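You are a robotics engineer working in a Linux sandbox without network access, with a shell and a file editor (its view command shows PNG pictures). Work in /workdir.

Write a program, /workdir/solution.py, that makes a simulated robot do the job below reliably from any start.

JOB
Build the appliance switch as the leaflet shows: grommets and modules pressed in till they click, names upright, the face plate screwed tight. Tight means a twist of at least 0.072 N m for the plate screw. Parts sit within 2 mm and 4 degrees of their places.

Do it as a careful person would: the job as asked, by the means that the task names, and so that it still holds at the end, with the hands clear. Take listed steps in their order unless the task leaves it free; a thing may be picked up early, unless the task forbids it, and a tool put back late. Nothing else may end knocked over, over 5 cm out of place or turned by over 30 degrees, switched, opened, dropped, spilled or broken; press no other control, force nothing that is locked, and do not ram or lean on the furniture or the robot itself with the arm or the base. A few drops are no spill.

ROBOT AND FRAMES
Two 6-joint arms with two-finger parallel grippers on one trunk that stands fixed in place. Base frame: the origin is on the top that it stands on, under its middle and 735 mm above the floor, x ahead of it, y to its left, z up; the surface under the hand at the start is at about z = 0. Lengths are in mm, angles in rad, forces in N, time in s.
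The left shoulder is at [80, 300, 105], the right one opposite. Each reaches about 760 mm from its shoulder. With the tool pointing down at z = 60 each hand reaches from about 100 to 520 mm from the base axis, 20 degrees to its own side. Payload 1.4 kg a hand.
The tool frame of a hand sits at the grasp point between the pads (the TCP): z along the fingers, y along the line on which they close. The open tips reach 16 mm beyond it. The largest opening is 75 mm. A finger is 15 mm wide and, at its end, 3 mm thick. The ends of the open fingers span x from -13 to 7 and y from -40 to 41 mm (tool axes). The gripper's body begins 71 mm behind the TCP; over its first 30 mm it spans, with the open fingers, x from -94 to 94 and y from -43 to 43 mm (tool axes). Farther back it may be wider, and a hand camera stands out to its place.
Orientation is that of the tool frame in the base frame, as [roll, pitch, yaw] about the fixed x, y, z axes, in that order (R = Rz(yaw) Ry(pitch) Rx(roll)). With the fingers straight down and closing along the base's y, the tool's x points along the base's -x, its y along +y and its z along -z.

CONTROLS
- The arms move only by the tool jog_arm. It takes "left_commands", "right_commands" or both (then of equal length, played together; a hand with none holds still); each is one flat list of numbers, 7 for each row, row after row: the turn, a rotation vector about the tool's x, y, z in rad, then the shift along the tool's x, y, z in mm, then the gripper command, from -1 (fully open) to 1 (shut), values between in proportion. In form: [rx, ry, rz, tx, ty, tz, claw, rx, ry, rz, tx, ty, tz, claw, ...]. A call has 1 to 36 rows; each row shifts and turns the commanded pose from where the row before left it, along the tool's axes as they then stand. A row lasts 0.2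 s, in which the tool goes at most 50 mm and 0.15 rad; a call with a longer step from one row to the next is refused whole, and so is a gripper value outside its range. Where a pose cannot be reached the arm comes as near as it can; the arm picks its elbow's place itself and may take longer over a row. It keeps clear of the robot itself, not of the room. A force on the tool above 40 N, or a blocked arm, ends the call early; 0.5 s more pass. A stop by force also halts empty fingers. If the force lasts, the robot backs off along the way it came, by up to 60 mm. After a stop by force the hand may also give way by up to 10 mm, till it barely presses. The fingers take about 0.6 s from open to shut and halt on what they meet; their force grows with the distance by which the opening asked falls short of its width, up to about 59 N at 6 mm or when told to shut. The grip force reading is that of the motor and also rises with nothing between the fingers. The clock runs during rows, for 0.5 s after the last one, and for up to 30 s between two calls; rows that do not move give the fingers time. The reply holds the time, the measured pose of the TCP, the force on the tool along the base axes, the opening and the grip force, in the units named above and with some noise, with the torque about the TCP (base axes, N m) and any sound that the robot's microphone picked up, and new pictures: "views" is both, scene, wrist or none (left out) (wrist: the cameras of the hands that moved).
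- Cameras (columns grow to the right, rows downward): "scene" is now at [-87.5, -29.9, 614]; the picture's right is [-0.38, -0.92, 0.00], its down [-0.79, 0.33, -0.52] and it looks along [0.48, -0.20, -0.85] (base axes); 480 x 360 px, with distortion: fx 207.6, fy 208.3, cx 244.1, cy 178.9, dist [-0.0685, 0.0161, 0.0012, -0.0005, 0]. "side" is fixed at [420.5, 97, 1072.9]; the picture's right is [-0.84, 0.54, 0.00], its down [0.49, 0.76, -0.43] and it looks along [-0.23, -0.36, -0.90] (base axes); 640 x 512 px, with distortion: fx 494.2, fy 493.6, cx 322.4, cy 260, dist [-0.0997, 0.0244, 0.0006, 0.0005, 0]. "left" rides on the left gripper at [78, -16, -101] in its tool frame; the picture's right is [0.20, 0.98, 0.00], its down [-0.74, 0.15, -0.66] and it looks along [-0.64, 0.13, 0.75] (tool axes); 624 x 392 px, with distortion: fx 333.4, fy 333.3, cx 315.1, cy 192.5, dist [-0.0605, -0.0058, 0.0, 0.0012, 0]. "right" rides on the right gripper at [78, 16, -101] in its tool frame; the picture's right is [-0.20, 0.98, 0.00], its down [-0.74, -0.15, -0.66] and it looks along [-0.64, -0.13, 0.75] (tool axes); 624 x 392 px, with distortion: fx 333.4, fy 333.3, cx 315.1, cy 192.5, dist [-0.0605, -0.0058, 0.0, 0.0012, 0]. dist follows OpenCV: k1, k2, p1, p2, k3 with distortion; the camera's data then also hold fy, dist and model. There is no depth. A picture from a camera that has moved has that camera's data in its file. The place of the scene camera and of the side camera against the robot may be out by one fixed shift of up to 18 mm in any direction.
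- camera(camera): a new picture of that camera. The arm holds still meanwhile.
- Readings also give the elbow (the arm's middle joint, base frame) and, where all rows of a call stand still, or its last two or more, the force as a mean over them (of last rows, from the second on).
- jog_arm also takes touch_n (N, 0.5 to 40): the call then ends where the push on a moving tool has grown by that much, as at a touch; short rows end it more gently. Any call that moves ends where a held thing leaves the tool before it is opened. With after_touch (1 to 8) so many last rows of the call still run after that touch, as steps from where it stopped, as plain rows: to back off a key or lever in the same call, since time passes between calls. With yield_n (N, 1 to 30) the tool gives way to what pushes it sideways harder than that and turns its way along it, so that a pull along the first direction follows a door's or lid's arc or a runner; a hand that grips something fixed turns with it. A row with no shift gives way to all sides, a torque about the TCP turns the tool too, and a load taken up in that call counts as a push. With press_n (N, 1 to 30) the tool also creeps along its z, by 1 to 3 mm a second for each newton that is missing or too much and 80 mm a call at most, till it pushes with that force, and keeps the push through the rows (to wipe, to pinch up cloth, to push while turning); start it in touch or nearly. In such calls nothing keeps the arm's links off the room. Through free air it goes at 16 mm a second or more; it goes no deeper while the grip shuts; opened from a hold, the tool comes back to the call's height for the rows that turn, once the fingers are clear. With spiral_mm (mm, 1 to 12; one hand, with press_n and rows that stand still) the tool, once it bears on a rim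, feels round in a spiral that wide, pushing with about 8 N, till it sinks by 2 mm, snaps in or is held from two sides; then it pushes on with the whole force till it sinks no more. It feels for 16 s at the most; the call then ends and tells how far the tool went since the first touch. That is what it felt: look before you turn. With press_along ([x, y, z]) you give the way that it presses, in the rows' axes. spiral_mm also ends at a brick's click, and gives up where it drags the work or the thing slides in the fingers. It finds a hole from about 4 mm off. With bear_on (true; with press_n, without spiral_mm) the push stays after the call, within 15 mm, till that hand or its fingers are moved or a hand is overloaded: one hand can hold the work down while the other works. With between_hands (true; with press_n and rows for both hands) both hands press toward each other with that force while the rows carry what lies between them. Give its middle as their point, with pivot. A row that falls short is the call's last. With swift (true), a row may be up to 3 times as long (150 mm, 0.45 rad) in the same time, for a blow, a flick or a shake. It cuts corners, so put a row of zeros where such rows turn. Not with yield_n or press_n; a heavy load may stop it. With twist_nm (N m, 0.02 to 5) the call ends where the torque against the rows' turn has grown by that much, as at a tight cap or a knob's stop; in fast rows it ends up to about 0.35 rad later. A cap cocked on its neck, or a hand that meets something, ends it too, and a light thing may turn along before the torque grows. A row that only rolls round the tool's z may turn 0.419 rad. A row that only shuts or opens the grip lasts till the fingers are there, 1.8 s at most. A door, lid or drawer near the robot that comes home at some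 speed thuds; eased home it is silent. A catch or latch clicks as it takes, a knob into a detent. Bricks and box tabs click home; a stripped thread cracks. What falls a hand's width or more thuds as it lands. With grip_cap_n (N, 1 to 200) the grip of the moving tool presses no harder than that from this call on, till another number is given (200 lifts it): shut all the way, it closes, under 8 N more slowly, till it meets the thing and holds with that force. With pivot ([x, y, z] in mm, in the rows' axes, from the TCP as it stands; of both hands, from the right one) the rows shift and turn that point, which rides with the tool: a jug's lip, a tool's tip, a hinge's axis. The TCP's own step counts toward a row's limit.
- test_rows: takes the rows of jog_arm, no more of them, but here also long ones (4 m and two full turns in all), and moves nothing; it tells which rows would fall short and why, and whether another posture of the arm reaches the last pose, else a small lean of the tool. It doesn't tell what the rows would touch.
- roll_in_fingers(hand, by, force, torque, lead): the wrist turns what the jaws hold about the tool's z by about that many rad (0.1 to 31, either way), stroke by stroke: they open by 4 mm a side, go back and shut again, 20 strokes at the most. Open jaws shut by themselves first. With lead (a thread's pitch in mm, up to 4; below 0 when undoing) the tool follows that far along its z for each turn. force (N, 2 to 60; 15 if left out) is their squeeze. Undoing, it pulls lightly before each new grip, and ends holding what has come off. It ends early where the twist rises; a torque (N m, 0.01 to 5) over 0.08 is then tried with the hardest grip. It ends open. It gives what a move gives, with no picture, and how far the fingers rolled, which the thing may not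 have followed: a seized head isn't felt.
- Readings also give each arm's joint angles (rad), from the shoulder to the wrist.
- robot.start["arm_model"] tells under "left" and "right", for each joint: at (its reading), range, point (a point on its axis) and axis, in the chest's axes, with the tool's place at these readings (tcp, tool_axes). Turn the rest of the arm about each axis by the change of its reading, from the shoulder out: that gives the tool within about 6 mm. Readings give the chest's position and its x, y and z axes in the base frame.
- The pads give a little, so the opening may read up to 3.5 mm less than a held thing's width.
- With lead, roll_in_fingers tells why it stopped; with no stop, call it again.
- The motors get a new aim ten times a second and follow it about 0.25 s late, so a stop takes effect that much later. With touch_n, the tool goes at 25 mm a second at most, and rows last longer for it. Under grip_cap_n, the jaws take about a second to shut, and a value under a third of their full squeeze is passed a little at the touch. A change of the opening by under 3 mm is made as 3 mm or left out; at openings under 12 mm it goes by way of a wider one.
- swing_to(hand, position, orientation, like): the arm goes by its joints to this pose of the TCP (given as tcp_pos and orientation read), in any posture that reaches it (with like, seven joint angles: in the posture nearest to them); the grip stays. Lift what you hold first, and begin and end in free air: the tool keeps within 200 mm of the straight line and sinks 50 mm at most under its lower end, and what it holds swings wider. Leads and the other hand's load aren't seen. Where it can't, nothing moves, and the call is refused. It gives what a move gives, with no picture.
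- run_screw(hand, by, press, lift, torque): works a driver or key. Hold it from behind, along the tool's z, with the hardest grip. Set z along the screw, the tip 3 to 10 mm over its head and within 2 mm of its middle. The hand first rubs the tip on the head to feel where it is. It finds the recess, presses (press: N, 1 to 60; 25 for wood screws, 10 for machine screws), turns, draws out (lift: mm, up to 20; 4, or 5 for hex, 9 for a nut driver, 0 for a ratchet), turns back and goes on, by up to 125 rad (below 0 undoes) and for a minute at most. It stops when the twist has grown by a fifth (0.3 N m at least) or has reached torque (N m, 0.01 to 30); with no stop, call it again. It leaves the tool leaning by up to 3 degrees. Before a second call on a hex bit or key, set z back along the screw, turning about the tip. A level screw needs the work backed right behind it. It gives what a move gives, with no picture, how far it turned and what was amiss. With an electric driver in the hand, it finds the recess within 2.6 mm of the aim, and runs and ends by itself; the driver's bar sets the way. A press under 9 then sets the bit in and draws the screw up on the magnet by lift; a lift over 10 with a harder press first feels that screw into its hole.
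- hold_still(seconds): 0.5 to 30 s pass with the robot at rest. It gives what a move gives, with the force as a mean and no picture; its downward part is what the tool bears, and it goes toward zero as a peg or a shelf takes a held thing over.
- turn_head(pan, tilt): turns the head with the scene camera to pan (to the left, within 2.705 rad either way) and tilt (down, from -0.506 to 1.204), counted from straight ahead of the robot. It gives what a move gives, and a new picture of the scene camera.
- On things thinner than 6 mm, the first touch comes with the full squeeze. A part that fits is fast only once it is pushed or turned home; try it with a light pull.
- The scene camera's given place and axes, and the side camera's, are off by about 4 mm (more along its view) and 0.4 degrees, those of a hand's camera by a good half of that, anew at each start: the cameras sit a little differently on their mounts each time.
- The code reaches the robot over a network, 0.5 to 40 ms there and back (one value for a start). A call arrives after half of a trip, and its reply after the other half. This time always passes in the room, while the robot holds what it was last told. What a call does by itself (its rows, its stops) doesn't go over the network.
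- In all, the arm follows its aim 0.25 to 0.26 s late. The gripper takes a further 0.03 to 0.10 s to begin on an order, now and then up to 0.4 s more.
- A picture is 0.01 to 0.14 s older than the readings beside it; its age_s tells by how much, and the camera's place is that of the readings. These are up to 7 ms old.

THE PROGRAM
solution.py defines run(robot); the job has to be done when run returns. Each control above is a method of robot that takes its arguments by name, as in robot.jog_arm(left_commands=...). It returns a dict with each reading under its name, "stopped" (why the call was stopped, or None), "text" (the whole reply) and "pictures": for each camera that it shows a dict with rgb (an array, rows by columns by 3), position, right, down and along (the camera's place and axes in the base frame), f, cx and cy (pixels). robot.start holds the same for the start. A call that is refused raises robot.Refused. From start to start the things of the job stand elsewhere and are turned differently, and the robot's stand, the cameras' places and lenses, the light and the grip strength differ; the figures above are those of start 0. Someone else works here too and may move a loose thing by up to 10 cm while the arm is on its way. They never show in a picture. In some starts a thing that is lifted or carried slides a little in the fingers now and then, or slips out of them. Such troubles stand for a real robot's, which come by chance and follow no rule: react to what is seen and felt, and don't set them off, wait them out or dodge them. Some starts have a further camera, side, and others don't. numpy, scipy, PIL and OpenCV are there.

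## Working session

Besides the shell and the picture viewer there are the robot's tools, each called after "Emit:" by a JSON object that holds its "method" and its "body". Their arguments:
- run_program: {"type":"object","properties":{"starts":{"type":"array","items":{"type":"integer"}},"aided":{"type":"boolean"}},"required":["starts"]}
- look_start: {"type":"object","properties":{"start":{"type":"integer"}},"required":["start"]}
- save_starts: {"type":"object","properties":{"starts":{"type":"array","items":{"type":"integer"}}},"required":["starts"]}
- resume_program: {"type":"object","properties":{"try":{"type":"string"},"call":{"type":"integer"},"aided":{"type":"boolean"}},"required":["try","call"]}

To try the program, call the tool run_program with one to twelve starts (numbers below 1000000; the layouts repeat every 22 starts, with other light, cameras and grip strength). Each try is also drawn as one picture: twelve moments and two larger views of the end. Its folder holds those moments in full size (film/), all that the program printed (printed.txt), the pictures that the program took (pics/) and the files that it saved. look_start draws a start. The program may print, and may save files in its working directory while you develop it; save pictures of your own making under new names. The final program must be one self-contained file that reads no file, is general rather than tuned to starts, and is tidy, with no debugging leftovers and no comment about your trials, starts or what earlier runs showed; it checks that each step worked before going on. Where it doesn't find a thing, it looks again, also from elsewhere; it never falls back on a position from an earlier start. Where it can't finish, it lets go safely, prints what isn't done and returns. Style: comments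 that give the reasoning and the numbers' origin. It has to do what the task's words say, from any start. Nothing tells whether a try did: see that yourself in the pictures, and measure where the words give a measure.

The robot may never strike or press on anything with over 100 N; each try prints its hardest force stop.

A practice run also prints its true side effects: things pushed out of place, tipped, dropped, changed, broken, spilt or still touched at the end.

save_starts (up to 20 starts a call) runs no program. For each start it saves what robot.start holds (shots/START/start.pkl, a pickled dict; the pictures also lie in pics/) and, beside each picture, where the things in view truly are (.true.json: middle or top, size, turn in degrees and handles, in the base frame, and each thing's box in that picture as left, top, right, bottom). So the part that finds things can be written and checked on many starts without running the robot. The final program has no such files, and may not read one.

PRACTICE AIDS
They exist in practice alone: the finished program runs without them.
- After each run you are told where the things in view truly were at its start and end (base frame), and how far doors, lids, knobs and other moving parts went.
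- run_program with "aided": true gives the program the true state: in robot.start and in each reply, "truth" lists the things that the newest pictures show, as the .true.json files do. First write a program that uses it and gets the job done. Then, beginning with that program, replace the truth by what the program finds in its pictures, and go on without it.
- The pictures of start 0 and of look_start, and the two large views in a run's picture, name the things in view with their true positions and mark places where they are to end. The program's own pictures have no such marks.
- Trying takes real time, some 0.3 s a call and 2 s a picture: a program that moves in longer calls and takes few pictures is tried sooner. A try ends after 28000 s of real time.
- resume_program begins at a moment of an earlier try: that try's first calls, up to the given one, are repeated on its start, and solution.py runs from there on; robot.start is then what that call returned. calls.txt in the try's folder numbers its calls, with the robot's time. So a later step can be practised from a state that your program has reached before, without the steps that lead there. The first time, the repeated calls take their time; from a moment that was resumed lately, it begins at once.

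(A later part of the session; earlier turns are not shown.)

```bash
cd /workdir && cat src/g_build.py
```

```text
# ---------------------------------------------------------------------------------------------
# The job
# ---------------------------------------------------------------------------------------------

SCREW_SLOTS = (20, -20)     # y of the screws in their block
SCREW_FOOT = 11             # the height of their feet there
SCREW_PROUD = 5             # how far a head stands over the plate before it is turned
PITCH = 0.8                 # of an M5 thread
TWIST = 0.08                # N m: the 0.072 asked for, and a margin


class Step:
    """A part and its seat in the box's frame; entry is the height at which it starts to go in.

    Parts are held with the camera looking along their -y, so for a part that is alike either way
    round the seat's yaw says from which side the hand comes.
    """

    def __init__(self, title, kind, seat, entry, name=None):
        self.title, self.kind, self.seat, self.entry, self.name = title, kind, seat, entry, name
        # How deep below the entry it may catch: a screw has to find the plate's hole and the post's.
        self.rims = (0, THICK) if kind is SCREWS else (0,)
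        self.home = None            # where the part was taken from
        self.last = None            # where it left the fingers
        self.astray = None          # the part, if it has been seen to lie amiss since
        self.misses = 0             # how often it has stood on a rim
        self.shift = np.zeros(2)    # by how much its aim is changed for that
        self.error = np.zeros(3)    # by how much pictures misplace it in this grip
        self.presses = 0
        self.turned = 0.0           # rad by which a screw has been turned in

    def stood(self, high, ray):
        """For a part that stands on a rim and shows so high over it. A picture leaves a part's
        distance open, so what is amiss in height is amiss along the line of sight. Besides, the
        next tries go round in a widening spiral."""
        count = self.misses % 12
        self.shift = 0.45 * np.sqrt(count) * heading(2.4 * count)           # the golden angle leaves no gaps
        if self.kind is PLATES:
            self.error = np.clip(self.error[2] + high, 0, 1.8) * ray
        else:                       # a chamfer may have let it in a little, so this is less sure
            self.shift += 0.7 * np.clip(high, -2, 2) * ray[:2]

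    def caught(self, off):
        """For a tilted plate. The window's edge at its high end lies on a module, so the plate
        belongs farther that way, by about its play."""
        self.shift = np.clip(self.shift + 0.7 * np.array([-off[4], off[3]]) / np.linalg.norm(off[3:5]), -2, 2)


def leaflet_steps():
    """The leaflet's steps, up to the screws standing in their holes."""
    # The fingers slope outward on the side away from the camera: that side faces the box's middle.
    steps = [Step(f"{side} grommet", GROMMETS, flat(*hole, FLOOR - FLANGE[0], yaw), FLOOR)
             for side, hole, yaw in zip(("left", "right"), HOLES, (0, np.pi))]
    steps += [Step(f"{side} yoke", YOKES, flat(x, 0, LEDGE, np.pi), RIM - 1)
              for side, x in zip(("top", "bottom"), ROWS)]
    # A row is filled toward the camera, so that no neighbour hides the next window.
    top = LEDGE + THICK
    for x, names in zip(ROWS, np.reshape(list(COLOURS), (2, 4)).tolist()):
        steps += [Step(f"{name} module", MODULES, flat(x, y, top - BEZEL[0]), top, name)
                  for y, name in zip(WINDOWS[::-1], names[::-1])]
    # A seated plate measures a third of a millimetre off the box's middle.
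    steps += [Step("face plate", PLATES, flat(-0.35, -0.25, RIM, np.pi), top - BEZEL[0] + BEZEL[1])]
    return steps + [Step(f"{side} screw", SCREWS, flat(0, y, RIM - 3, np.pi / 2 - 0.2), RIM + THICK)
                    for side, y in zip(("left", "right"), POSTS)]


class Builder:
    def __init__(self, robot):
        self.arm = Arm(robot, "right")
        self.eye = Eye(self.arm)
        self.table = Table(self.eye)
        self.steps = leaflet_steps()
        self.step = None            # the one in hand
        self.held = None            # its part's pose in the tool's frame
        self.doubts = 0             # failures and inspections since it was gripped
        self.slots = list(SCREW_SLOTS)

    def prepare(self):
        self.arm.anchor()
        self.eye.calibrate()
        self.table.survey()

    def persist(self, step, advance, tries=12):
        """Calls advance until it says that the step is done, and gets clear after each failure."""
        self.step, failures = step, 0
        for _ in range(5 * tries):
            try:
                if advance():
                    return
            except (Failed, self.arm.robot.Refused) as trouble:
                print(f"{step.title}: {trouble}")
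                failures += 1
                self.get_clear()
                if failures == tries:
                    break
                self.doubts += 1
        raise Failed(f"{step.title}: given up")

    def fit_part(self, step):
        def advance():
            """Does what is next, going by what the fingers hold and the camera sees."""
            if self.holds() and self.doubts >= 5 and step.kind is not SCREWS:
                self.put_back()                     # the next grip may be a better one
            elif self.holds():
                if self.doubts % 2:                 # after a failure, unless that was of an inspection
                    self.inspect()
                self.insert()
            elif step.last is not None and self.sits():
                return True
            elif step.kind is SCREWS:
                self.pick_screw()
            else:
                self.pick()

        self.arm.heard = ""
        self.persist(step, advance)
        if step.kind is not SCREWS:
            self.table.built = Shape((self.table.built, np.eye(4)), (step.kind.shape, step.seat))
        if step.name:
            self.table.names.remove(step.name)

    def grips(self):
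        """Whether the opening suits the part. The pads give, so it reads up to 3.5 mm too narrow."""
        return self.arm.claw == 1 and -3.6 < self.arm.opening - self.step.kind.width < 1.5

    def holds(self):
        return self.held is not None and self.grips()

    def part(self):
        return self.arm.tool @ self.held

    def rise(self, height=105):
        arm = self.arm
        if arm.tool[2, 3] < height - 5:
            arm.move(arm.leaned(moved(arm.tool, z=12)), pace=10, learn=False)
            arm.move(arm.leaned(at_height(arm.tool, max(height, arm.tool[2, 3]))), learn=False)
        arm.anchor()

    def get_clear(self):
        """After a failure. A part may also slip out on the way up, so that is tried again."""
        arm = self.arm
        for attempt in range(4):
            if self.held is not None and not self.grips():
                self.step.last, self.held = self.part(), None
            try:
                if attempt > 1:                     # by the shoulder alone, which is always in range
                    arm.sink(-30)
                return self.rise()
            except (Failed, arm.robot.Refused) as trouble:
                print(f"On the way up: {trouble}")
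        raise Failed("the hand does not come clear")

    def let_go(self, room):
        self.step.last, self.held = self.part(), None
        self.arm.grip(self.step.kind.width + 2 * room)
        self.rise(110)

    def put_back(self):
        """Sets the held part down where it was taken from."""
        arm, step = self.arm, self.step
        down = arm.leaned(step.home @ inverse(self.held))
        arm.travel(moved(down, z=25))
        arm.move(moved(down, z=3), pace=10)
        arm.sink(arm.tool[2, 3] - down[2, 3] + 1.5)
        self.let_go(5)
        step.last = None

    # ----- taking parts -----

    def grasps(self, thing):
        """All ways to take a thing, the plainest first: (cost, its pose, the tool's in that, opening).

        The thing's frame is turned so that the camera looks along its y.
        """
        arm, kind = self.arm, thing.kind
        bearing = np.arctan2(*(thing.pose[:2, 3] - arm.axis)[::-1])
        # Only on the rack can the fingertips reach below a part.
        tips = kind.tips if abs(thing.pose[2, 3] - RAILS) < 9 else max(kind.tips, 2.5)
        sides = (-1, 1) if kind is MODULES else (-1,)
        leans = (-0.4, -0.25, -0.1, 0, 0.1, 0.2, 0.3, 0.4, 0.5, 0.6)
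        # A lean across the pads tips the part as they shut, which a screw in its hole won't do.
        cants = (0,) if kind is SCREWS else (0, -0.08, 0.08, -0.16, 0.16)
        # Close to the arm's foot the hand stays to one side, and one finger draws the part over.
        asides = (0, -7, 7, -13, 13) if kind in SMALL and arm.reach(thing.pose) < 170 else (0,)
        options = []
        for k, side, lean, cant, aside, room in itertools.product(
                range(kind.turns), sides, leans, cants, asides, (7, 4.5)):
            T = thing.pose @ flat(yaw=2 * np.pi * k / kind.turns)
            hold = hand_at(aside, 0, tips, side * np.pi / 2, lean) @ pose(rotation=turn([cant, 0, 0]))
            cost = (abs(wrap(yaw_of(T) + side * np.pi / 2 - bearing)) + 3 * (side > 0) + 0.4 * (7 - room)
                    + 4 * abs(lean - 0.3 * (kind is SCREWS)) + 15 * abs(cant) + 0.2 * abs(aside))
            options.append((cost, T, hold @ pose((0, 0, -TIPS)), min(75, kind.width + 2 * (room + abs(aside)))))
        return sorted(options, key=lambda option: option[0])

    def plan_grasp(self, thing):
        """The plainest grasp that is in reach and clear of everything else: (hold, opening)."""
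        arm, blocks = self.arm, self.table.work().blocks + self.table.obstacles(but=thing)
        best, plan = -np.inf, None
        for cost, T, hold, opening in self.grasps(thing):
            if -cost < best:
                break
            if arm.joints_for(T @ hold, margin=0.035) is None:
                continue
            try:
                way = arm.way_out(T @ hold, 105)
                way += [pose((a[:3, 3] + b[:3, 3]) / 2, b[:3, :3]) for a, b in zip(way, way[1:])]
                # A move ends up to 3 mm off, so each millimetre less than that weighs heavily.
                merit = min(clearance(np.vstack([arm.outline(tool, opening) for tool in way]), blocks) - 3.5, 0) - cost
                if merit > best and arm.keeps_off_itself(T @ hold):
                    best, plan = merit, (T, hold, opening)
            except Failed:
                continue
        if plan is None:
            raise Failed(f"the {thing.kind.name} is out of reach")
        thing.pose = plan[0]
        self.arm.ask(plan[2])
        return plan[1]

    def shut_on(self, T):
        """Grips the part at T, and works out how it lies then: flat pads square it and centre it."""
        arm, kind, before = self.arm, self.step.kind, self.arm.opening
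        arm.grip(0)
        if not self.grips():
            opening = arm.opening
            arm.grip(before)
            raise Failed(f"the fingers shut to {opening} mm, which is no {kind.name}")
        held = inverse(arm.tool) @ T
        pinch = apply(held, (0, 0, kind.tips + 4)) * [1, 0, 1]
        held[:3, :3] = turn(np.cross(held[:3, 0], [0, np.sign(held[1, 0]), 0])) @ held[:3, :3]
        self.held = pose(pinch, held[:3, :3]) @ pose((0, 0, -kind.tips - 4))
        self.doubts, self.step.error = 0, np.zeros(3)
        if self.step.home is None:
            self.step.home = self.part()

    def pick(self):
        """Comes down in stages and looks again at each, since the part may be moved meanwhile."""
        arm, table, step, kind = self.arm, self.table, self.step, self.step.kind
        if step.last is not None and not step.astray and kind in FLAT:
            step.astray = table.find_fallen(kind, step.last)
        thing = step.astray or table.find(kind, step.name)
        hold = self.plan_grasp(thing)
        arm.travel(moved(thing.pose @ hold, z=45))
        view = self.eye.look()
        table.confirm(thing, view, 30 if kind in FLAT else 15)
        if kind in SMALL:
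            table.scan(view, SMALL)
        hold = self.plan_grasp(thing)
        over = arm.leaned(moved(thing.pose @ hold, z=kind.size[2] - kind.tips + 8))
        if np.linalg.norm(gap(over, arm.tool)[3:]) > 0.5:
            arm.travel(over)
        else:
            arm.move(over)
        table.confirm(thing, self.eye.look(), 6)
        if step.name and not step.astray and table.choose(kind, step.name) is not thing:
            raise Failed("from close by, the module has another colour")
        grasp = arm.leaned(thing.pose @ hold)
        arm.move(at_height(grasp, (grasp[2, 3] + over[2, 3]) / 2), moved(grasp, z=1), pace=15)
        # A grip that is too deep would stand on the yoke before the module has clicked.
        for _ in range(3):
            arm.level((thing.pose @ hold)[2, 3])
            table.confirm(thing, self.eye.look(), 3)
            if abs(gap(thing.pose @ hold, arm.tool)[2]) < 1.2:
                break
        self.shut_on(thing.pose)
        table.forget(thing)
        step.last = step.astray = None
        if not self.nearly_home():
            tilt = tilt_of(thing.pose)
            arm.move(arm.leaned(moved(arm.tool, z=30 + 70 * tilt)), pace=20, learn=False)
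            if tilt > 0.04:                         # its low edge would catch on the way
                arm.move(arm.leaned(flat(*self.part()[:3, 3], yaw_of(self.part())) @ inverse(self.held)), pace=20)
            arm.anchor()
            self.find_held(self.eye.look())

    def pick_screw(self):
        """Takes the next screw by its head. The block's edges show where it stands."""
        arm, table = self.arm, self.table
        if not self.slots:
            raise Failed("no screw is left in the block")
        block = table.find(BLOCKS)
        block.pose = flat(*block.pose[:3, 3], wrap(yaw_of(block.pose) - yaw_of(table.layout), np.pi)
                          + yaw_of(table.layout))
        screw = Thing(SCREWS, block.pose @ pose((0, self.slots[0], SCREW_FOOT)))
        hold = self.plan_grasp(screw)
        slot = inverse(block.pose) @ screw.pose
        arm.travel(moved(screw.pose @ hold, z=40))
        table.confirm(block, self.eye.look(), 15)
        arm.move(arm.leaned(moved(block.pose @ slot @ hold, z=12)))
        # The finger that comes first tips the screw, and the pads keep it so: the hand is centred.
        for round_ in range(3):
            table.confirm(block, self.eye.look(), 6)
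            before = arm.aim
            arm.settle(block.pose @ slot @ hold, (0, 0, TIPS), 0.5, 9, round_ == 0)
            if arm.aim is before:
                break
        arm.level((block.pose @ slot @ hold)[2, 3], 0.6)
        table.confirm(block, self.eye.look(), 3)
        self.shut_on(block.pose @ slot)
        self.slots.pop(0)
        self.step.last = None
        arm.move(arm.leaned(moved(arm.tool, z=12)), pace=6, learn=False)
        arm.move(arm.leaned(moved(arm.tool, z=28)), pace=15, learn=False)
< truncated lines 305-321 >
....5, 1, 1.5, 0.03, 0.015, 0.015]
        if self.step.kind is SCREWS:
            # The pads leave a part no play across them, but a screw's head is too low to be squared.
            crooked, spread = (0, -0.1, 0.1), [0.3, 0.6, 0.6, 0.1, 0.1, 0.01]
            view.show_brass()
        match, held = 0, None
        for slides in ([(0, 0, 0, 0, b, 0) for b in crooked],
                       itertools.product([0], (0, -3, 3), (0, -3, -6), (0, -0.15, 0.15, -0.3, 0.3), crooked, [0])):
            best = max((self.fit_held(view, slide, spread) for slide in slides), key=lambda fit: fit[0])
            if best[0] > match + 0.08:
                match, held = best
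            if match > 0.78:
                break
        if match < 0.66:
            raise Failed(f"the {self.step.kind.name} does not show in the fingers as it was taken")
        self.held = held

    def inspect(self):
        """Looks at the held part afresh, over the place that it came from, each time a little
        differently. A screw does not show against wood: it goes where the modules lay."""
        arm, change = self.arm, self.doubts % 3
        if self.step.kind is SCREWS:
            bearing = 0.15 * change - 1.2
            arm.travel(hand_at(*(arm.axis + 240 * heading(bearing)), 105, bearing))
        else:
            arm.travel(moved(self.step.home @ inverse(self.held), z=45 + 5 * change))
        self.find_held(self.eye.look())
        self.doubts += self.doubts % 2

    # ----- putting them in -----

    def see_box(self, view, part):
        """The box's pose as this view has it. Close up that beats the calibration by a millimetre."""
        eye, built, front = self.eye, self.table.built, Shape((self.step.kind.shape, part))

        def fits(guesses, spread, reaches):
            return [Fit(view, built, T, [spread] * 3 + [spread / 250] * 3, reaches, front) for T in guesses]

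        found = fits([eye.box], 1.5, (6, 4, 3, 2))
        if found[0].match < 0.78:
            # Neighbouring edges may have been mixed up, or the box pushed, by the hand or by someone.
            found += fits([moved(eye.box, x, y) for x in (-2, 0, 2) for y in (-2, 0, 2)], 1.5, (4, 3, 2, 2))
            found += fits([eye.box] + box_places(view, built, eye.box), 3, (10, 8, 6, 4, 3, 2))
        # Another place has to fit clearly better, and a far one much better: the rows repeat themselves.
        fit = max(found, key=lambda fit: fit.match + 0.05 * (fit is found[0]) - 0.1 * (apart(fit.pose, eye.box) > 10))
        if fit.match < 0.55 or apart(fit.pose, eye.box) > 10:
            self.rise(120)
            if self.holds() and self.step.kind is PLATES:   # it would hide the box
                self.put_back()
            eye.find_box_again(built)
            raise Failed("the box was not where it had been")
        if apart(fit.pose, eye.box) > 3:
            eye.box = flat(*fit.pose[:2, 3], 0, yaw_of(fit.pose))
        return fit.pose

    def see_entry(self, touching=False):
        """Looks at the held part and the box. Gives the pose at which the part starts to go in."""
        view, kind = self.eye.look(), self.step.kind
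        # A long part may be swung by what it touches; a small one stays, and hardly shows then.
        # A screw does not show against the brass plate at all.
        if kind in FLAT or (kind in SMALL and not touching):
            match, held = self.fit_held(view, np.zeros(6), [0.15, 0.3, 0.8, 0.03 if touching else 0.01, 0.005, 0.005])
            if match > 0.72:
                self.held = held
            elif match < 0.45:
                raise Failed(f"the {kind.name} has shifted in the fingers")
        elif not self.holds():
            raise Failed(f"the {kind.name} has left the fingers")
        return moved(self.see_box(view, self.part()) @ at_height(self.step.seat, self.step.entry), *self.step.error)

    def ray(self):
        """The line of sight to the held part, scaled to a height of 1."""
        ray = self.part()[:3, 3] - (self.arm.tool @ self.eye.mount)[:3, 3]
        return ray / ray[2]

    def carry_over(self, T):
        """Brings the held part over a pose in the box's frame, to 14 mm above its entry."""
        over = at_height(self.eye.box @ T, self.step.entry + 14) @ inverse(self.held)
        self.arm.travel(over, 85 + max(self.step.kind.tips, 8) + TIPS)

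    def feel_plate(self):
        """So little shows of a held screw that its distance is out by up to 3 mm. Setting its foot
        on the plate, beside the hole, settles that."""
        step = self.step
        self.carry_over(moved(step.seat, y=-0.15 * step.seat[1, 3]))
        step.error = np.zeros(3)
        entry = self.see_entry()
        self.arm.sink(self.part()[2, 3] - entry[2, 3] + 5, self.held[:3, 3])
        step.error = gap(self.part(), self.see_entry(touching=True))[2] * self.ray()
        self.rise()

    def line_up(self):
        """Settles the held part over its entry, looking again until that changes nothing."""
        arm, step = self.arm, self.step
        self.carry_over(step.seat)
        depth = 0.7 * step.rims[-1]                 # its arc has to pass all rims; the last is the tightest
        for round_ in range(4):
            entry, before = self.see_entry(), arm.aim
            arm.settle(moved(entry, *step.shift, -depth) @ inverse(self.held), self.held[:3, 3],
                       0.35 if step.kind is SCREWS else 0.45, 8 + depth, round_ == 0)
            if arm.aim is before:
                break
        return entry

    def rub(self, entry):
        """Slides the plate to and fro across the rows, ever harder, until it drops over them.
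        Modules sit a little askew, which leaves it less play than a picture can tell."""
        arm, rest = self.arm, self.arm.aim
        for k in range(16):
            push = (0.6 + 0.2 * k) * (-1) ** k * self.eye.box[:3, 0] + [0, 0, -1.5]     # N
            arm.ramp(rest + arm.lag_for(push, self.held[:3, 3]), 4 + k // 2)
            if self.part()[2, 3] < entry[2, 3] - 2:
                break
        arm.ramp(rest, 4)

    def enter(self, entry, depth):
        """Lowers the held part past a rim. The arm gives, so only a picture tells if it did.
        Gives the entry as last seen, or None if the part stands on the rim."""
        arm, step, foot = self.arm, self.step, self.held[:3, 3]
        arm.sink(self.part()[2, 3] - entry[2, 3] + depth + step.kind.inside + 2.5, foot)
        for again in (False, True):
            if again and step.kind is PLATES:
                self.rub(entry)
            elif again:                             # it may only rub on the hole's wall: a light push
                arm.ramp(arm.q + arm.sag + arm.lag_for([0, 0, -7], foot), 4)
            entry = self.see_entry(touching=True)
            off = gap(self.part(), entry)
            tilted = step.kind in FLAT and np.linalg.norm(off[3:5]) > 0.035
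            if off[2] + depth < -step.kind.inside and not tilted:
                return entry
        if tilted and step.kind is PLATES:
            step.caught(off)
        else:
            step.stood(off[2] + depth, self.ray())
        step.misses += 1
        if step.misses % 4 == 0:
            raise Failed("it keeps standing on the rim")
        self.rise()

    def press(self, seated, forces):
        """Pushes harder and harder, straight down, until there is a click."""
        arm, foot = self.arm, self.held[:3, 3]
        for force in forces:
            q = arm.joints_for(at_height(seated, arm.tool[2, 3]), arm.q)
            if q is None or (self.step.kind.clicks and "snap" in arm.heard):
                break
            arm.ramp(q + arm.sag + arm.lag_for([0, 0, -force], foot), 3)
        arm.ramp(arm.q + arm.sag, 3)

    def nearly_home(self):
        """Whether the held part is in its hole and only wants a harder push."""
        step, part = self.step, self.part()
        return step.kind.clicks and apart(part, self.eye.box @ step.seat) < 5 and part[2, 3] < step.entry - 2.5

    def insert(self):
        arm, step, kind = self.arm, self.step, self.step.kind
        if kind is SCREWS and step.misses % 4 == 0:
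            self.feel_plate()
        if self.nearly_home():
            entry = self.see_entry(touching=True)
        else:
            entry = self.line_up()
            for depth in step.rims:
                entry = self.enter(entry, depth)
                if entry is None:
                    return
        step.presses += 1
        if kind in (PLATES, SCREWS):
            # The modules guide the plate down the last 4 mm, and the post holds a screw upright.
            arm.ramp(arm.q + arm.sag, 2)
            return self.let_go(1.5 if kind is PLATES else 5.5)
        # From here on the part is not to be pulled: the box would come up with it.
        try:
            seated = moved(entry, z=step.seat[2, 3] - step.entry) @ inverse(self.held)
            arm.move(seated, pace=8, learn=False)
            self.press(seated, range(11, 36, 4) if kind.clicks else [5])
        finally:
            self.let_go(3)

    def sits(self):
        """Whether the part that has left the fingers is home. If it lies amiss, that is noted."""
        step, kind = self.step, self.step.kind
        seat = self.eye.box @ step.seat
        step.astray = None
        # A frame that lies off along its bars still fits most edges, so it must have been let go here.
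        if apart(step.last, seat) > (6 if kind in FLAT else 25):
            return False
        if kind is SCREWS:
            return step.presses > 0                 # it was seen to go in, and is felt when turned
        if kind.clicks and "snap" in self.arm.heard:
            return True
        for yaw in (None, -0.9, 0.9):
            if yaw is not None:
                self.arm.travel(hand_at(*seat[:2, 3], 110, yaw_of(self.eye.box) + yaw))
            view = self.eye.look()
            box = self.see_box(view, seat)
            fits = [Fit(view, kind.shape, moved(box @ step.seat, z=high), [2, 2, 3, 0.04, 0.04, 0.05],
                        front=Shape((self.table.built, box))) for high in (0, 4, 8, 12, 17)]
            fit = max(fits, key=lambda fit: fit.match + 0.05 * (fit is fits[0]))
            if fit.match < (0.83 if kind in FLAT else SURE - 0.06):     # the box's edges mimic a frame's
                continue
            off = gap(fit.pose, box @ step.seat)
            # 2 mm and 4 degrees are allowed; a picture is good to half of that, and less in height.
            if np.linalg.norm(off[:2]) < 2.2 and off[2] < 2.8 and abs(off[3:]).max() < (0.06 if kind.clicks else 0.03):
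                if not kind.clicks:
                    return True
                if step.presses >= 3:
                    print(f"{step.title}: in its place after three hard pushes, but no click was heard")
                    return True
            step.astray = Thing(kind, fit.pose)
        if step.astray and kind is PLATES and tilt_of(step.astray.pose) > 0.04:
            step.caught(gap(step.astray.pose, seat))
        print(f"{step.title}: it is not home yet")
        return False

    # ----- tightening -----

    def tighten(self):
        """Turns a screw in by its head, stroke by stroke, until the twist is reached."""
        arm, step = self.arm, self.step
        arm.ask(22)
        seat = self.eye.box @ step.seat
        first, last = yaw_of(self.eye.box) + 1.3, yaw_of(self.eye.box) - 1.3
        arm.travel(hand_at(*seat[:2, 3], 110, (first + last) / 2))
        hole = self.see_box(self.eye.look(), seat) @ at_height(step.seat, step.entry)

        def over(yaw, height):
            return hand_at(*hole[:2, 3], step.entry + TIPS + height, yaw)

        stops = 0
        for _ in range(28):
            proud = SCREW_PROUD - PITCH * step.turned / (2 * np.pi)
            # Fingertips that scrape the plate catch on it, and a seated head is 4 mm high.
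            height = 1 if stops else max(proud, 1)
            if apart(arm.tool, hole) > 7:
                raise Failed("the hand has been pushed off the screw")
            arm.anchor()
            # The hand wanders by millimetres as it rolls back, so it does that high over the plate,
            # and then a little forward, or the wrist's friction would count as twist.
            arm.move(at_height(arm.tool, over(first, height + 8)[2, 3]), over(first + 0.2, height + 8),
                     over(first, height + 6), over(first, height + 1.5))
            arm.level(over(first, height)[2, 3], 0.5)
            arm.grip(0)
            roll = arm.q[5]
            try:
                if not self.grips():
                    raise Failed(f"the fingers shut to {arm.opening} mm, which is no screw's head")
                # A stop may come from the arm's own friction, so it has to come again, and more
                # often if the thread is not yet used up.
                if stops >= (2 if proud < 1 else 5):
                    # A last stroke in which the pads slip leaves all the twist that they can give.
                    arm.move(over(first - 1.2, height), pace=20, learn=False)
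                    return True
                arm.move(over(last, height), learn=False, twist_nm=TWIST)
                stops = 0
            except Failed as trouble:
                if "torque" in str(trouble):
                    stops += 1
                elif "left the tool" not in str(trouble):
                    raise
            finally:
                step.turned += abs(arm.q[5] - roll)
                arm.grip(22)
        raise Failed("the twist does not rise")

    def screw_tight(self):
        """A screw that fails does not keep the other from being tightened."""
        loose = []
        for step in self.steps[-2:]:
            try:
                self.persist(step, self.tighten, 6)
            except Failed:
                loose.append(step.title)
            self.get_clear()
        if loose:
            raise Failed(f"the twist was not reached at the {' and the '.join(loose)}")

    def withdraw(self):
        """Ends with an empty, open hand, over the table and clear of the work."""
        arm = self.arm
        self.get_clear()
        if self.holds():
            self.put_back()
        arm.ask(75)
        arm.travel(hand_at(*(arm.axis + 280 * heading(-1.1)), 140, -1.1), 120)


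def run(robot):
    builder = Builder(robot)
    jobs = [("finding the things", builder.prepare)]
    jobs += [(step.title, partial(builder.fit_part, step)) for step in builder.steps]
    jobs += [("tightening", builder.screw_tight)]
    try:
        while jobs:
            jobs[0][1]()
            jobs.pop(0)
        print("The switch is built.")
    except (Failed, robot.Refused) as trouble:
        print(f"Stopped: {trouble}. Not done: {', '.join(title for title, _ in jobs)}.")
    try:
        builder.withdraw()
    except (Failed, robot.Refused) as trouble:
        print(f"The hand could not be withdrawn: {trouble}")
```

```bash
cd /workdir && cat runs/044_start114/printed.txt && sed -n '670,900p' runs/044_start114/calls.txt | cut -c1-220
```

```text
left screw: the hand has been pushed off the screw
right screw: the box was not where it had been
right screw: the fingers shut to 0.0 mm, which is no screw's head
right screw: the fingers shut to 0.0 mm, which is no screw's head
right screw: the fingers shut to 0.0 mm, which is no screw's head
right screw: the fingers shut to 0.0 mm, which is no screw's head
right screw: the fingers shut to 0.0 mm, which is no screw's head
Stopped: the twist was not reached at the right screw. Not done: tightening.
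670 1074.7 s jog_arm
671 1086.6 s jog_arm
672 1087.6 s jog_arm
673 1088.3 s swing_to
674 1096.0 s jog_arm
675 1098.0 s jog_arm
676 1098.9 s jog_arm
677 1099.8 s jog_arm
678 1100.8 s jog_arm
679 1113.9 s jog_arm
680 1114.8 s jog_arm
681 1115.6 s swing_to
682 1123.3 s jog_arm
683 1125.2 s jog_arm
684 1126.4 s jog_arm
685 1127.3 s jog_arm
686 1128.2 s jog_arm
687 1129.2 s jog_arm
688 1130.1 s jog_arm
689 1131.0 s jog_arm
690 1132.6 s jog_arm
691 1133.5 s jog_arm
692 1134.3 s swing_to
693 1137.2 s jog_arm
694 1138.3 s jog_arm
695 1139.3 s jog_arm
696 1140.2 s jog_arm
697 1149.8 s jog_arm
698 1150.7 s jog_arm
699 1151.4 s swing_to
700 1159.2 s jog_arm
701 1161.1 s jog_arm
702 1162.2 s jog_arm
703 1163.1 s jog_arm
704 1176.7 s jog_arm
705 1177.6 s jog_arm
706 1178.3 s swing_to
707 1186.1 s jog_arm
708 1188.0 s jog_arm
709 1189.2 s jog_arm
710 1190.1 s jog_arm
711 1191.4 s jog_arm
712 1205.8 s jog_arm
713 1206.7 s jog_arm
714 1207.4 s swing_to
715 1215.2 s jog_arm
716 1217.1 s jog_arm
717 1218.2 s jog_arm
718 1219.2 s jog_arm
719 1220.1 s jog_arm
720 1233.6 s jog_arm
721 1234.5 s jog_arm
722 1235.3 s swing_to
723 1243.0 s jog_arm
724 1245.0 s jog_arm
725 1246.1 s jog_arm
726 1247.0 s jog_arm
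727 1248.0 s jog_arm
728 1248.9 s jog_arm
729 1262.4 s jog_arm
730 1263.4 s jog_arm
731 1264.1 s swing_to
732 1271.9 s jog_arm
733 1273.8 s jog_arm
734 1275.0 s jog_arm
735 1276.0 s jog_arm
736 1288.7 s jog_arm
737 1289.7 s jog_arm
738 1290.4 s swing_to
739 1298.1 s jog_arm
740 1300.1 s jog_arm
741 1301.2 s jog_arm
742 1302.1 s jog_arm
743 1303.0 s jog_arm
744 1315.4 s jog_arm
745 1316.3 s jog_arm
746 1317.0 s swing_to
747 1324.8 s jog_arm
748 1326.8 s jog_arm
749 1327.9 s jog_arm
750 1328.8 s jog_arm
751 1341.2 s jog_arm
752 1342.1 s jog_arm
753 1343.2 s jog_arm
754 1344.0 s jog_arm
755 1344.7 s swing_to
756 1348.6 s jog_arm
757 1348.6 s camera
758 1353.0 s swing_to
759 1359.2 s jog_arm
760 1360.3 s jog_arm
761 1361.2 s jog_arm
762 1362.2 s jog_arm
763 1370.8 s jog_arm
764 1371.7 s jog_arm
765 1372.5 s swing_to
766 1379.4 s jog_arm
767 1380.5 s jog_arm
768 1381.5 s jog_arm
769 1382.7 s jog_arm
770 1383.6 s jog_arm
771 1384.3 s swing_to
772 1387.2 s jog_arm
773 1388.2 s jog_arm
774 1389.1 s jog_arm
775 1390.0 s jog_arm
776 1390.9 s jog_arm
777 1391.9 s jog_arm
778 1392.8 s jog_arm
779 1397.5 s jog_arm
780 1398.5 s jog_arm
781 1399.6 s jog_arm
782 1400.5 s jog_arm
783 1401.2 s swing_to
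784 1403.0 s jog_arm
785 1403.0 s camera
786 1407.7 s jog_arm
787 1408.6 s jog_arm
788 1409.3 s swing_to
789 1411.7 s jog_arm
790 1411.7 s camera
791 1414.5 s swing_to
792 1416.4 s jog_arm
793 1416.4 s camera
794 1421.0 s swing_to
795 1427.1 s jog_arm
796 1428.1 s jog_arm
797 1429.0 s jog_arm
798 1429.9 s jog_arm
799 1430.8 s jog_arm
800 1432.0 s jog_arm
801 1432.9 s jog_arm
802 1433.6 s swing_to
803 1437.6 s jog_arm
804 1437.6 s camera
805 1442.3 s swing_to
806 1448.5 s jog_arm
807 1449.4 s jog_arm
808 1450.3 s jog_arm
809 1451.3 s jog_arm
810 1452.4 s jog_arm
811 1453.3 s jog_arm
812 1454.1 s swing_to
813 1458.0 s jog_arm
814 1458.0 s camera
815 1462.6 s swing_to
816 1468.7 s jog_arm
817 1469.7 s jog_arm
818 1470.6 s jog_arm
819 1471.5 s jog_arm
820 1472.5 s jog_arm
821 1473.6 s jog_arm
822 1474.5 s jog_arm
823 1475.2 s swing_to
824 1479.2 s jog_arm
825 1479.2 s camera
826 1483.8 s swing_to
827 1489.9 s jog_arm
828 1490.8 s jog_arm
829 1491.8 s jog_arm
830 1492.7 s jog_arm
831 1493.6 s jog_arm
832 1494.8 s jog_arm
833 1495.7 s jog_arm
834 1496.4 s swing_to
835 1500.3 s jog_arm
836 1500.4 s camera
837 1504.9 s swing_to
838 1511.0 s jog_arm
839 1511.9 s jog_arm
840 1512.9 s jog_arm
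841 1513.8 s jog_arm
842 1514.7 s jog_arm
843 1515.7 s jog_arm
844 1516.6 s jog_arm
845 1517.5 s jog_arm
846 1518.6 s jog_arm
847 1519.6 s jog_arm
848 1520.3 s swing_to
849 1521.0 s swing_to
850 1521.7 s swing_to
851 1528.9 s jog_arm
```

```bash
cd /workdir && cat src/b_arm.py
```

```text
# ---------------------------------------------------------------------------------------------
# The arm
# ---------------------------------------------------------------------------------------------

JOINTS = [0, 1, 3, 4, 5, 6]                                 # the third of the seven never moves
STIFFNESS = np.array([80, 80, 80, 10, 10, 10]) * 1e3        # N mm/rad: force read over lag read
FRICTION = np.array([5, 10, 11, 11, 7, 6]) * 1e-3           # rad by which a moving joint trails
MOST_SAG = 0.014                                            # rad; more than that is no sag but a touch


def eased(rows):
    """Shares of a way, slow at both ends and nowhere faster than in so many even rows."""
    rows = int(np.ceil(rows * np.pi / 2)) + 1
    return (1 - np.cos(np.arange(1, rows + 1) * np.pi / rows)) / 2


class Chain:
    """The arm's kinematics, from robot.start["arm_model"]."""

    def __init__(self, start, side):
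        model, chest = start["arm_model"][side], np.array(start["chest position"])
        self.rest = np.array(model["at"])[JOINTS]
        self.limits = np.array(model["range"])[JOINTS]
        self.points = np.array(model["point"])[JOINTS] + chest
        axes = np.array(model["axis"])[JOINTS]
        self.axes = axes / np.linalg.norm(axes, axis=1, keepdims=True)
        self.tool = pose(model["tcp"] + chest,
                         Rotation.from_matrix(np.transpose(model["tool_axes"])).as_matrix())

    def forward(self, q):
        """The tool's pose and its Jacobian."""
        R, t, axes, points = np.eye(3), np.zeros(3), [], []
        for axis, point, angle in zip(self.axes, self.points, q - self.rest):
            axes.append(R @ axis)
            points.append(R @ point + t)
            R = R @ turn(axis * angle)
            t = points[-1] - R @ point
        T = pose(t, R) @ self.tool
        return T, np.vstack([np.cross(axes, T[:3, 3] - points).T, np.transpose(axes)])

    def solve(self, goal, q):
        """The joint angles near q that give this pose, or None."""
        for _ in range(40):
            T, J = self.forward(q)
            step = np.linalg.lstsq(J, gap(goal, T), rcond=None)[0]
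            if abs(step).max() < 1e-5:
                return q
            q = q + step * min(1, 0.3 / abs(step).max())
        return None


class Arm:
    """Moves the hand to true poses in spite of joint offsets, sag and friction.

    A joint comes to rest short of its aim by sag + friction in the way it last went. The sag is
    tracked from move to move and both are added to the aim. Since rows are steps from the last
    commanded pose, that pose is kept here as well.
    """

    def __init__(self, robot, side):
        self.robot, self.side = robot, side
        self.chain = Chain(robot.start, side)
        self.axis = self.chain.points[0, :2]        # where the arm's first joint stands
        self.offsets = np.zeros(6)                  # true joint angle minus reading
        self.sag = np.zeros(6)
        self.ring = 290                             # how far from its axis the hand swings freely
        self.claw = -1.0
        self.heard = ""
        self.read(robot.start)
        self.aim = self.q.copy()

    def read(self, reply):
        """Takes in a reply. Joint and pose readings are merged, each weighed by its noise."""
        self.reply = reply
        q = np.array(reply[self.side + "_joint angles"])[JOINTS]
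        told = pose(reply[self.side + "_tcp_pos"],
                    Rotation.from_euler("xyz", reply[self.side + "_orientation"]).as_matrix())
        T, J = self.chain.forward(q)
        weight = 1 / np.array([0.15] * 3 + [1.5e-3] * 3)
        rows = np.vstack([J * weight[:, None], np.eye(6) / 0.7e-3])
        self.q = q + np.linalg.lstsq(rows, np.r_[gap(told, T) * weight, np.zeros(6)], rcond=None)[0]
        self.opening = reply[self.side + "_opening"]
        self.heard += str(reply.get("heard", ""))

    @property
    def tool(self):
        return self.chain.forward(self.q + self.offsets)[0]

    def joints_for(self, goal, near=None, margin=0.02):
        """The readings at which the hand truly has this pose, or None if it is out of reach."""
        if near is None:
            # The posture at the start, swung toward the goal and rolled to its yaw.
            bearing = np.arctan2(*(goal[:2, 3] - self.axis)[::-1])
            near = np.r_[bearing, self.chain.rest[1:5], wrap(bearing - yaw_of(goal) + np.pi)]
        q = self.chain.solve(goal, near + self.offsets)
        if q is None:
            return None
        q = q - self.offsets
        low, high = self.chain.limits.T
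        return q if ((q > low + margin) & (q < high - margin)).all() else None

    def outline(self, T, opening):
        """Points on the hand at T, and on the wrist's motor: 168 mm behind the TCP that sticks out
        from the roll axis by 100 mm, always away from the arm's foot."""
        hub = apply(T, (-44, 0, -168))
        side = np.r_[heading(np.arctan2(*(hub[:2] - self.axis)[::-1]) + np.pi / 2), 0]
        axes = np.array([np.cross(T[:3, 2], side), side, T[:3, 2]])
        motor = np.array(list(itertools.product(range(0, 106, 15), (-34, -12, 12, 34), (-34, 34))))
        return np.vstack([apply(T, hand_points(opening)), hub + motor @ axes])

    def leaned(self, goal):
        """The pose with the tips swung outward as far as the wrist's range makes necessary."""
        out = goal[:2, 3] - self.axis
        hinge = np.array([out[1], -out[0], 0]) / np.linalg.norm(out)
        for lean in np.arange(0, 0.9, 0.03):
            T = pose(goal[:3, 3], turn(lean * hinge) @ goal[:3, :3])
            if self.joints_for(T, margin=0.035) is not None:
                return T
        raise Failed("a pose is out of reach")

    def rows(self, aims):
        """The rows through these joint aims, as jog_arm takes them; a still row is exactly zero."""
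        poses = [self.chain.forward(aim)[0] for aim in [self.aim, *aims]]
        steps = [to_step(inverse(a) @ b).round(7) for a, b in zip(poses, poses[1:])]
        return {self.side + "_commands": [float(value) for step in steps
                                          for value in (*step[3:], *step[:3], self.claw)]}

    def send(self, aims, **options):
        """Plays a list of joint aims, one to a row."""
        for first in range(0, len(aims), 36):
            some = aims[first:first + 36]
            self.read(self.robot.jog_arm(**self.rows(some), **options))
            self.check()
            self.aim = some[-1]

    def check(self):
        """After a call that ended early, the commanded pose is the measured one."""
        if self.reply["stopped"] or any("out of reach" in key for key in self.reply):
            self.aim = self.q.copy()
            raise Failed(self.reply["stopped"] or "a pose was out of reach")

    def anchor(self):
        """Makes the commanded pose known again, as it shifts a little whenever the hand bears on
        something. swing_to is the one control that sets it outright."""
        self.aim = self.q + self.sag
        T = self.chain.forward(self.aim)[0]
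        self.read(self.robot.swing_to(
            hand=self.side, position=T[:3, 3].tolist(),
            orientation=Rotation.from_matrix(T[:3, :3]).as_euler("xyz").tolist(),
            like=self.reply[self.side + "_joint angles"]))
        self.check()

    def path(self, start, goal, pace, q):
        """Joint angles along a straight line, eased at both ends, at most pace mm to a row."""
        step = gap(goal, start)
        rows = max(np.linalg.norm(step[:3]) / pace, np.linalg.norm(step[3:]) / min(0.13, pace / 200))
        path = []
        for share in eased(rows):
            q = self.joints_for(pose(start[:3, 3] + share * step[:3],
                                     turn(share * step[3:]) @ start[:3, :3]), q)
            if q is None:
                raise Failed("a pose on the way is out of reach")
            path.append(q)
        return path

    def move(self, *goals, pace=40, learn=True, **options):
        """Goes through these poses along straight lines."""
        start, path = self.tool, [self.q]
        for goal in goals:
            path += self.path(start, goal, pace, path[-1])
            start = goal
        self.follow(path, learn, **options)

    def swing(self, start, end):
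        """Joint angles straight from one posture to another, eased at both ends."""
        poses = [self.chain.forward(q)[0] for q in np.linspace(start, end, 11)]
        steps = np.array([to_step(inverse(a) @ b) for a, b in zip(poses, poses[1:])])
        rows = 10 * max(np.linalg.norm(steps[:, :3], axis=1).max() / 40,
                        np.linalg.norm(steps[:, 3:], axis=1).max() / 0.13)
        return [start + share * (end - start) for share in eased(rows)]

    def way_out(self, T, height):
        """The poses that lead from T up to a height and in to where the arm can swing freely."""
        way = [T]
        if T[2, 3] < height - 3:
            way.append(self.leaned(at_height(T, height)))
        if self.reach(T) > self.ring + 1:
            way.append(self.leaned(self.drawn_in(way[-1], self.ring)))
        return way

    def reach(self, T):
        return np.linalg.norm(T[:2, 3] - self.axis)

    def drawn_in(self, T, reach):
        return moved(T, *((T[:2, 3] - self.axis) * min(0, reach / self.reach(T) - 1)))

    def route(self, goal, height=105):
        """The way to a pose over the top of what is on the table, the TCP at this height or more."""
        start, goal, path = self.tool, self.leaned(goal), [self.q]
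        out, back = self.way_out(start, height), self.way_out(goal, height)[::-1]
        for a, b in zip(out, out[1:]):
            path += self.path(a, b, 40, path[-1])
        path += self.swing(path[-1], self.joints_for(back[0]))
        for a, b in zip(back, back[1:]):
            path += self.path(a, b, 40, path[-1])
        return path

    def travel(self, goal, height=105):
        self.follow(self.route(goal, height))

    def keeps_off_itself(self, goal):
        """Asks the robot whether it can go there. It only ever minds poses near the arm's foot."""
        if self.reach(goal) > 200:
            return True
        path = self.route(self.drawn_in(goal, self.reach(goal) - 4))
        aims = [path[k] + self.sag for k in np.linspace(0, len(path) - 1, 12).astype(int)]
        return "fall short" not in self.robot.test_rows(**self.rows(aims))["text"]

    def follow(self, path, learn=True, **options):
        """Plays a path of joint angles. In touch with things, learn is to be off."""
        lag, aims, ways = self.aim - self.q - self.sag, [], np.zeros(6)
        for before, q in zip(path, path[1:]):
            # A joint that turns about first has to be led through its friction; one that hardly
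            # moves keeps its lag, as breaking it loose would only scatter it.
            share = np.clip(abs(q - before) / 0.004, 0, 1)
            lag = lag + share * (np.sign(q - before) * FRICTION * 0.8 - lag)
            ways = ways + share * (np.sign(q - before) - ways)
            aims.append(q + self.sag + np.clip(lag, -1.5 * FRICTION, 1.5 * FRICTION))
        self.send(aims, **options)
        if learn:
            self.learn(0.3 * abs(ways) * (self.aim - self.q - self.sag - ways * FRICTION))

    def learn(self, change):
        self.sag = np.clip(self.sag + change, -MOST_SAG, MOST_SAG)

    def shake(self, q, used=True):
        """Brings the joints in use to q by a dying shake, which frees them from their friction."""
        aim = np.where(used, q + self.sag, self.aim)
        swing = FRICTION * [1, 1, -1, 1, 1, 1] * used       # the elbow against shoulder and wrist
        way = self.swing(self.aim, aim) if abs(aim - self.aim).max() > 0.04 else []
        self.send(way + [aim + swing * size * (-1) ** k for k, size in enumerate(np.linspace(2.8, 0.9, 10))]
                  + [aim])
        self.learn(0.6 * (self.aim - self.q - self.sag) * used)

    def jacobian(self, point):
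        """For a point that rides with the tool."""
        T, J = self.chain.forward(self.q + self.offsets)
        J[:3] += np.cross(J[3:].T, T[:3, :3] @ point).T
        return J

    def settle(self, goal, point=(0, 0, 0), within=0.45, above=8.0, afresh=True):
        """Stops above a goal pose, on the arc on which sink() then brings a point of the tool to
        within so many mm of where the goal has it."""
        allowed = np.array([within, within, 2.5, 0.015, 0.015, 0.008])
        target = self.joints_for(goal, self.q)
        if target is None:
            raise Failed("a pose is out of reach")
        target[1] += above / self.jacobian(point)[2, 1]
        if afresh:
            self.shake(target)
        for _ in range(7):
            # What is left of an error once the shoulder has brought the point down, and the height.
            J = self.jacobian(point)
            J = (J - np.outer(J[:, 1] * [1, 1, 0, 1, 1, 1], J[2]) / J[2, 1]) / allowed[:, None]
            error = J @ (target - self.q)
            if abs(error).max() < 1:
                return
            # Each joint that is shaken comes to rest some 1.5 mrad off: use those that leave least.
            options = []
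            for used in map(np.array, itertools.product((False, True), repeat=6)):
                if used.any():
                    change = np.zeros(6)
                    change[used] = np.linalg.lstsq(J[:, used], error, rcond=None)[0]
                    left = np.sum((error - J @ change) ** 2) + np.sum((1.2e-3 * J[:, used]) ** 2)
                    options.append((left + 0.01 * used.sum() + np.sum((change / 0.03) ** 2), change, used))
            _, change, used = min(options, key=lambda option: option[0])
            self.shake(self.q + change, used)

    def sink(self, depth, point=(0, 0, 0)):
        """Lowers the hand by the shoulder alone. The other joints stay stuck, so the line is kept."""
        change = -depth / self.jacobian(point)[2, 1]
        aim = self.aim.copy()
        aim[1] = self.q[1] + self.sag[1] + change + np.sign(change) * FRICTION[1]
        rows = 2 + int(abs(depth) / 3)
        self.send([self.aim + (aim - self.aim) * (k + 1) / rows for k in range(rows)])

    def level(self, height, within=0.8):
        """Brings the TCP to a height that it is near already, unless something is in the way."""
        sag = self.sag
        for _ in range(5):
            if abs(self.tool[2, 3] - height) < within:
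                return
            self.sink(self.tool[2, 3] - height)
            self.learn(np.eye(6)[1] * 0.7 * np.clip(height - self.tool[2, 3], -2, 2) / self.jacobian((0, 0, 0))[2, 1])
        self.sag = sag

    def lag_for(self, force, point=(0, 0, 0)):
        """How far the aims must lie beyond the joints for this force at a point of the tool."""
        return self.jacobian(point)[:3].T @ force / STIFFNESS

    def ramp(self, aim, rows):
        self.send([self.aim + (aim - self.aim) * (k + 1) / rows for k in range(rows)])

    def ask(self, opening):
        """Sets the opening in mm for the rows to come; 0 is the hardest grip."""
        self.claw = float(np.clip(1 - opening / 37.5, -1, 1))

    def grip(self, opening):
        self.ask(opening)
        self.send([self.aim])
```

```bash
cd /workdir && python3 -c "
import cv2,numpy as np
ims=[cv2.imread(f'runs/044_start114/pics/{n}_right.png') for n in (678,816,845,850,853,897)]
for im,n in zip(ims,(678,816,845,850,853,897)): cv2.putText(im,str(n),(5,20),0,0.7,(0,0,255),2)
cv2.imwrite('v/a.png',np.vstack([np.hstack(ims[i:i+2]) for i in (0,2,4)]))"
```

```text
(no output)
```

View /workdir/v/a.png

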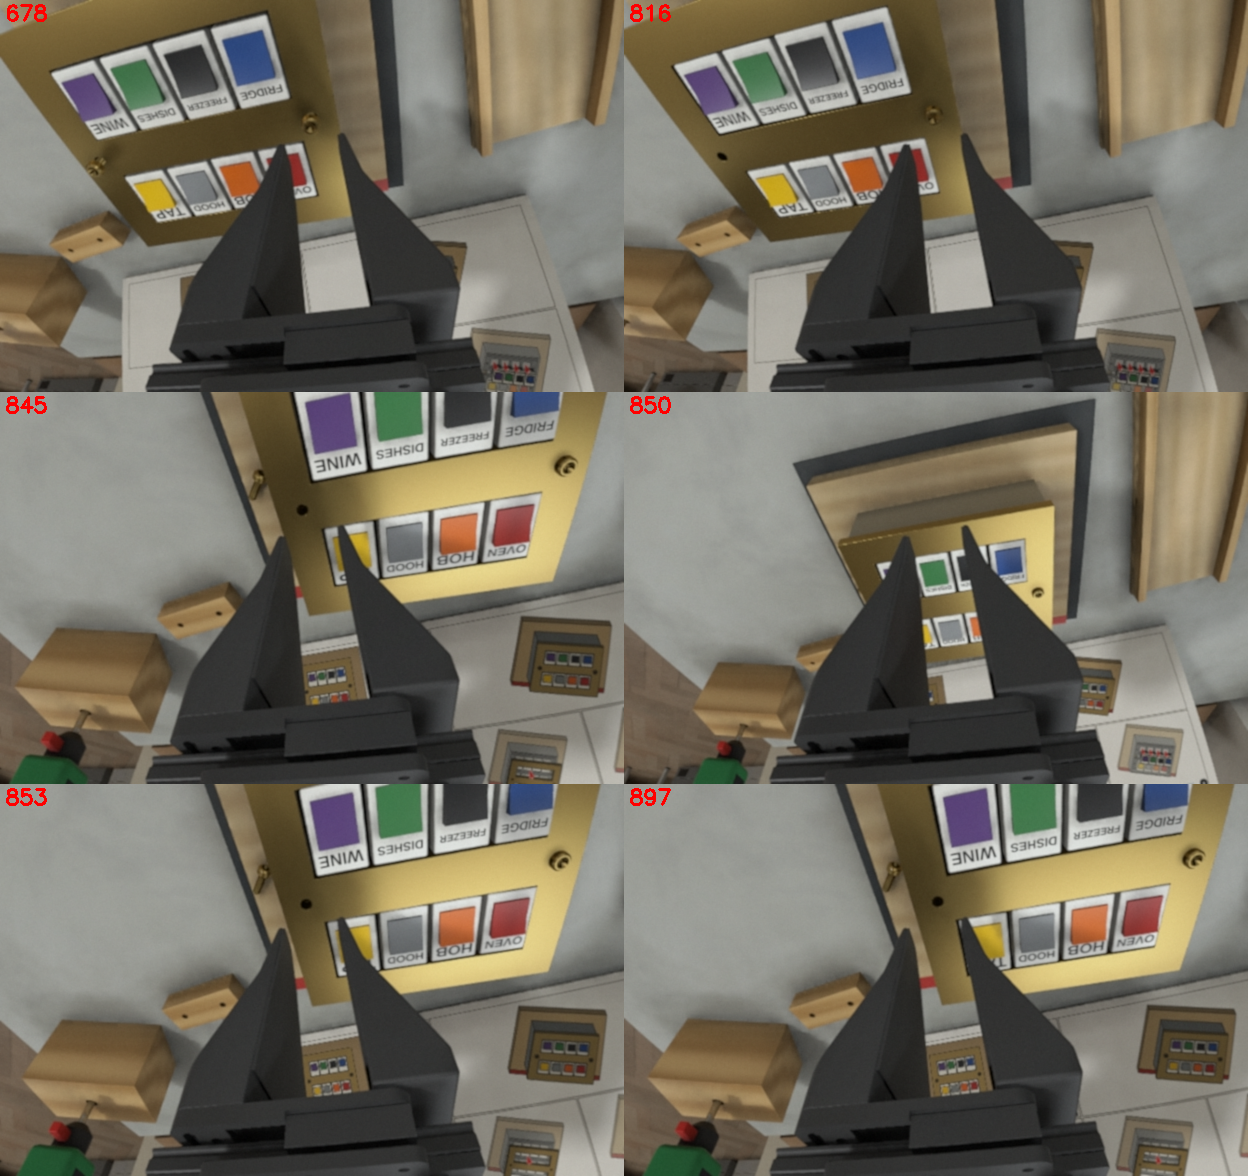

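```bash
cd /workdir; for s in 108 110 111 115 117 118; do echo "== $s"; cat runs/044_start$s/printed.txt | cut -c1-400; done
```

```text
== 108
right grommet: the grommet is not where it was seen
freezer module: the module is not where it was seen
left screw: stopped in row 1 (right hand): the force on the tool passed its limit at 61 N (the readings are from after the stop); the commanded pose is now the measured one
right screw: the fingers shut to 0.0 mm, which is no screw's head
The switch is built.
== 110
oven module: the module is not where it was seen
left screw: stopped in row 6 (right hand): the force on the tool passed its limit at 40 N (the readings are from after the stop); the commanded pose is now the measured one
right screw: the fingers shut to 0.0 mm, which is no screw's head
The switch is built.
== 111
right grommet: the grommet is not where it was seen
right grommet: the grommet is not where it was seen
right screw: stopped in row 5 (right hand): the force on the tool passed its limit at 40 N (the readings are from after the stop); the commanded pose is now the measured one
The switch is built.
== 115
The switch is built.
== 117
left grommet: the grommet is not where it was seen
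right screw: the box was not where it had been
The switch is built.
== 118
tap module: the module is not where it was seen
left screw: it keeps standing on the rim
right screw: it keeps standing on the rim
right screw: the hand has been pushed off the screw
The switch is built.
```

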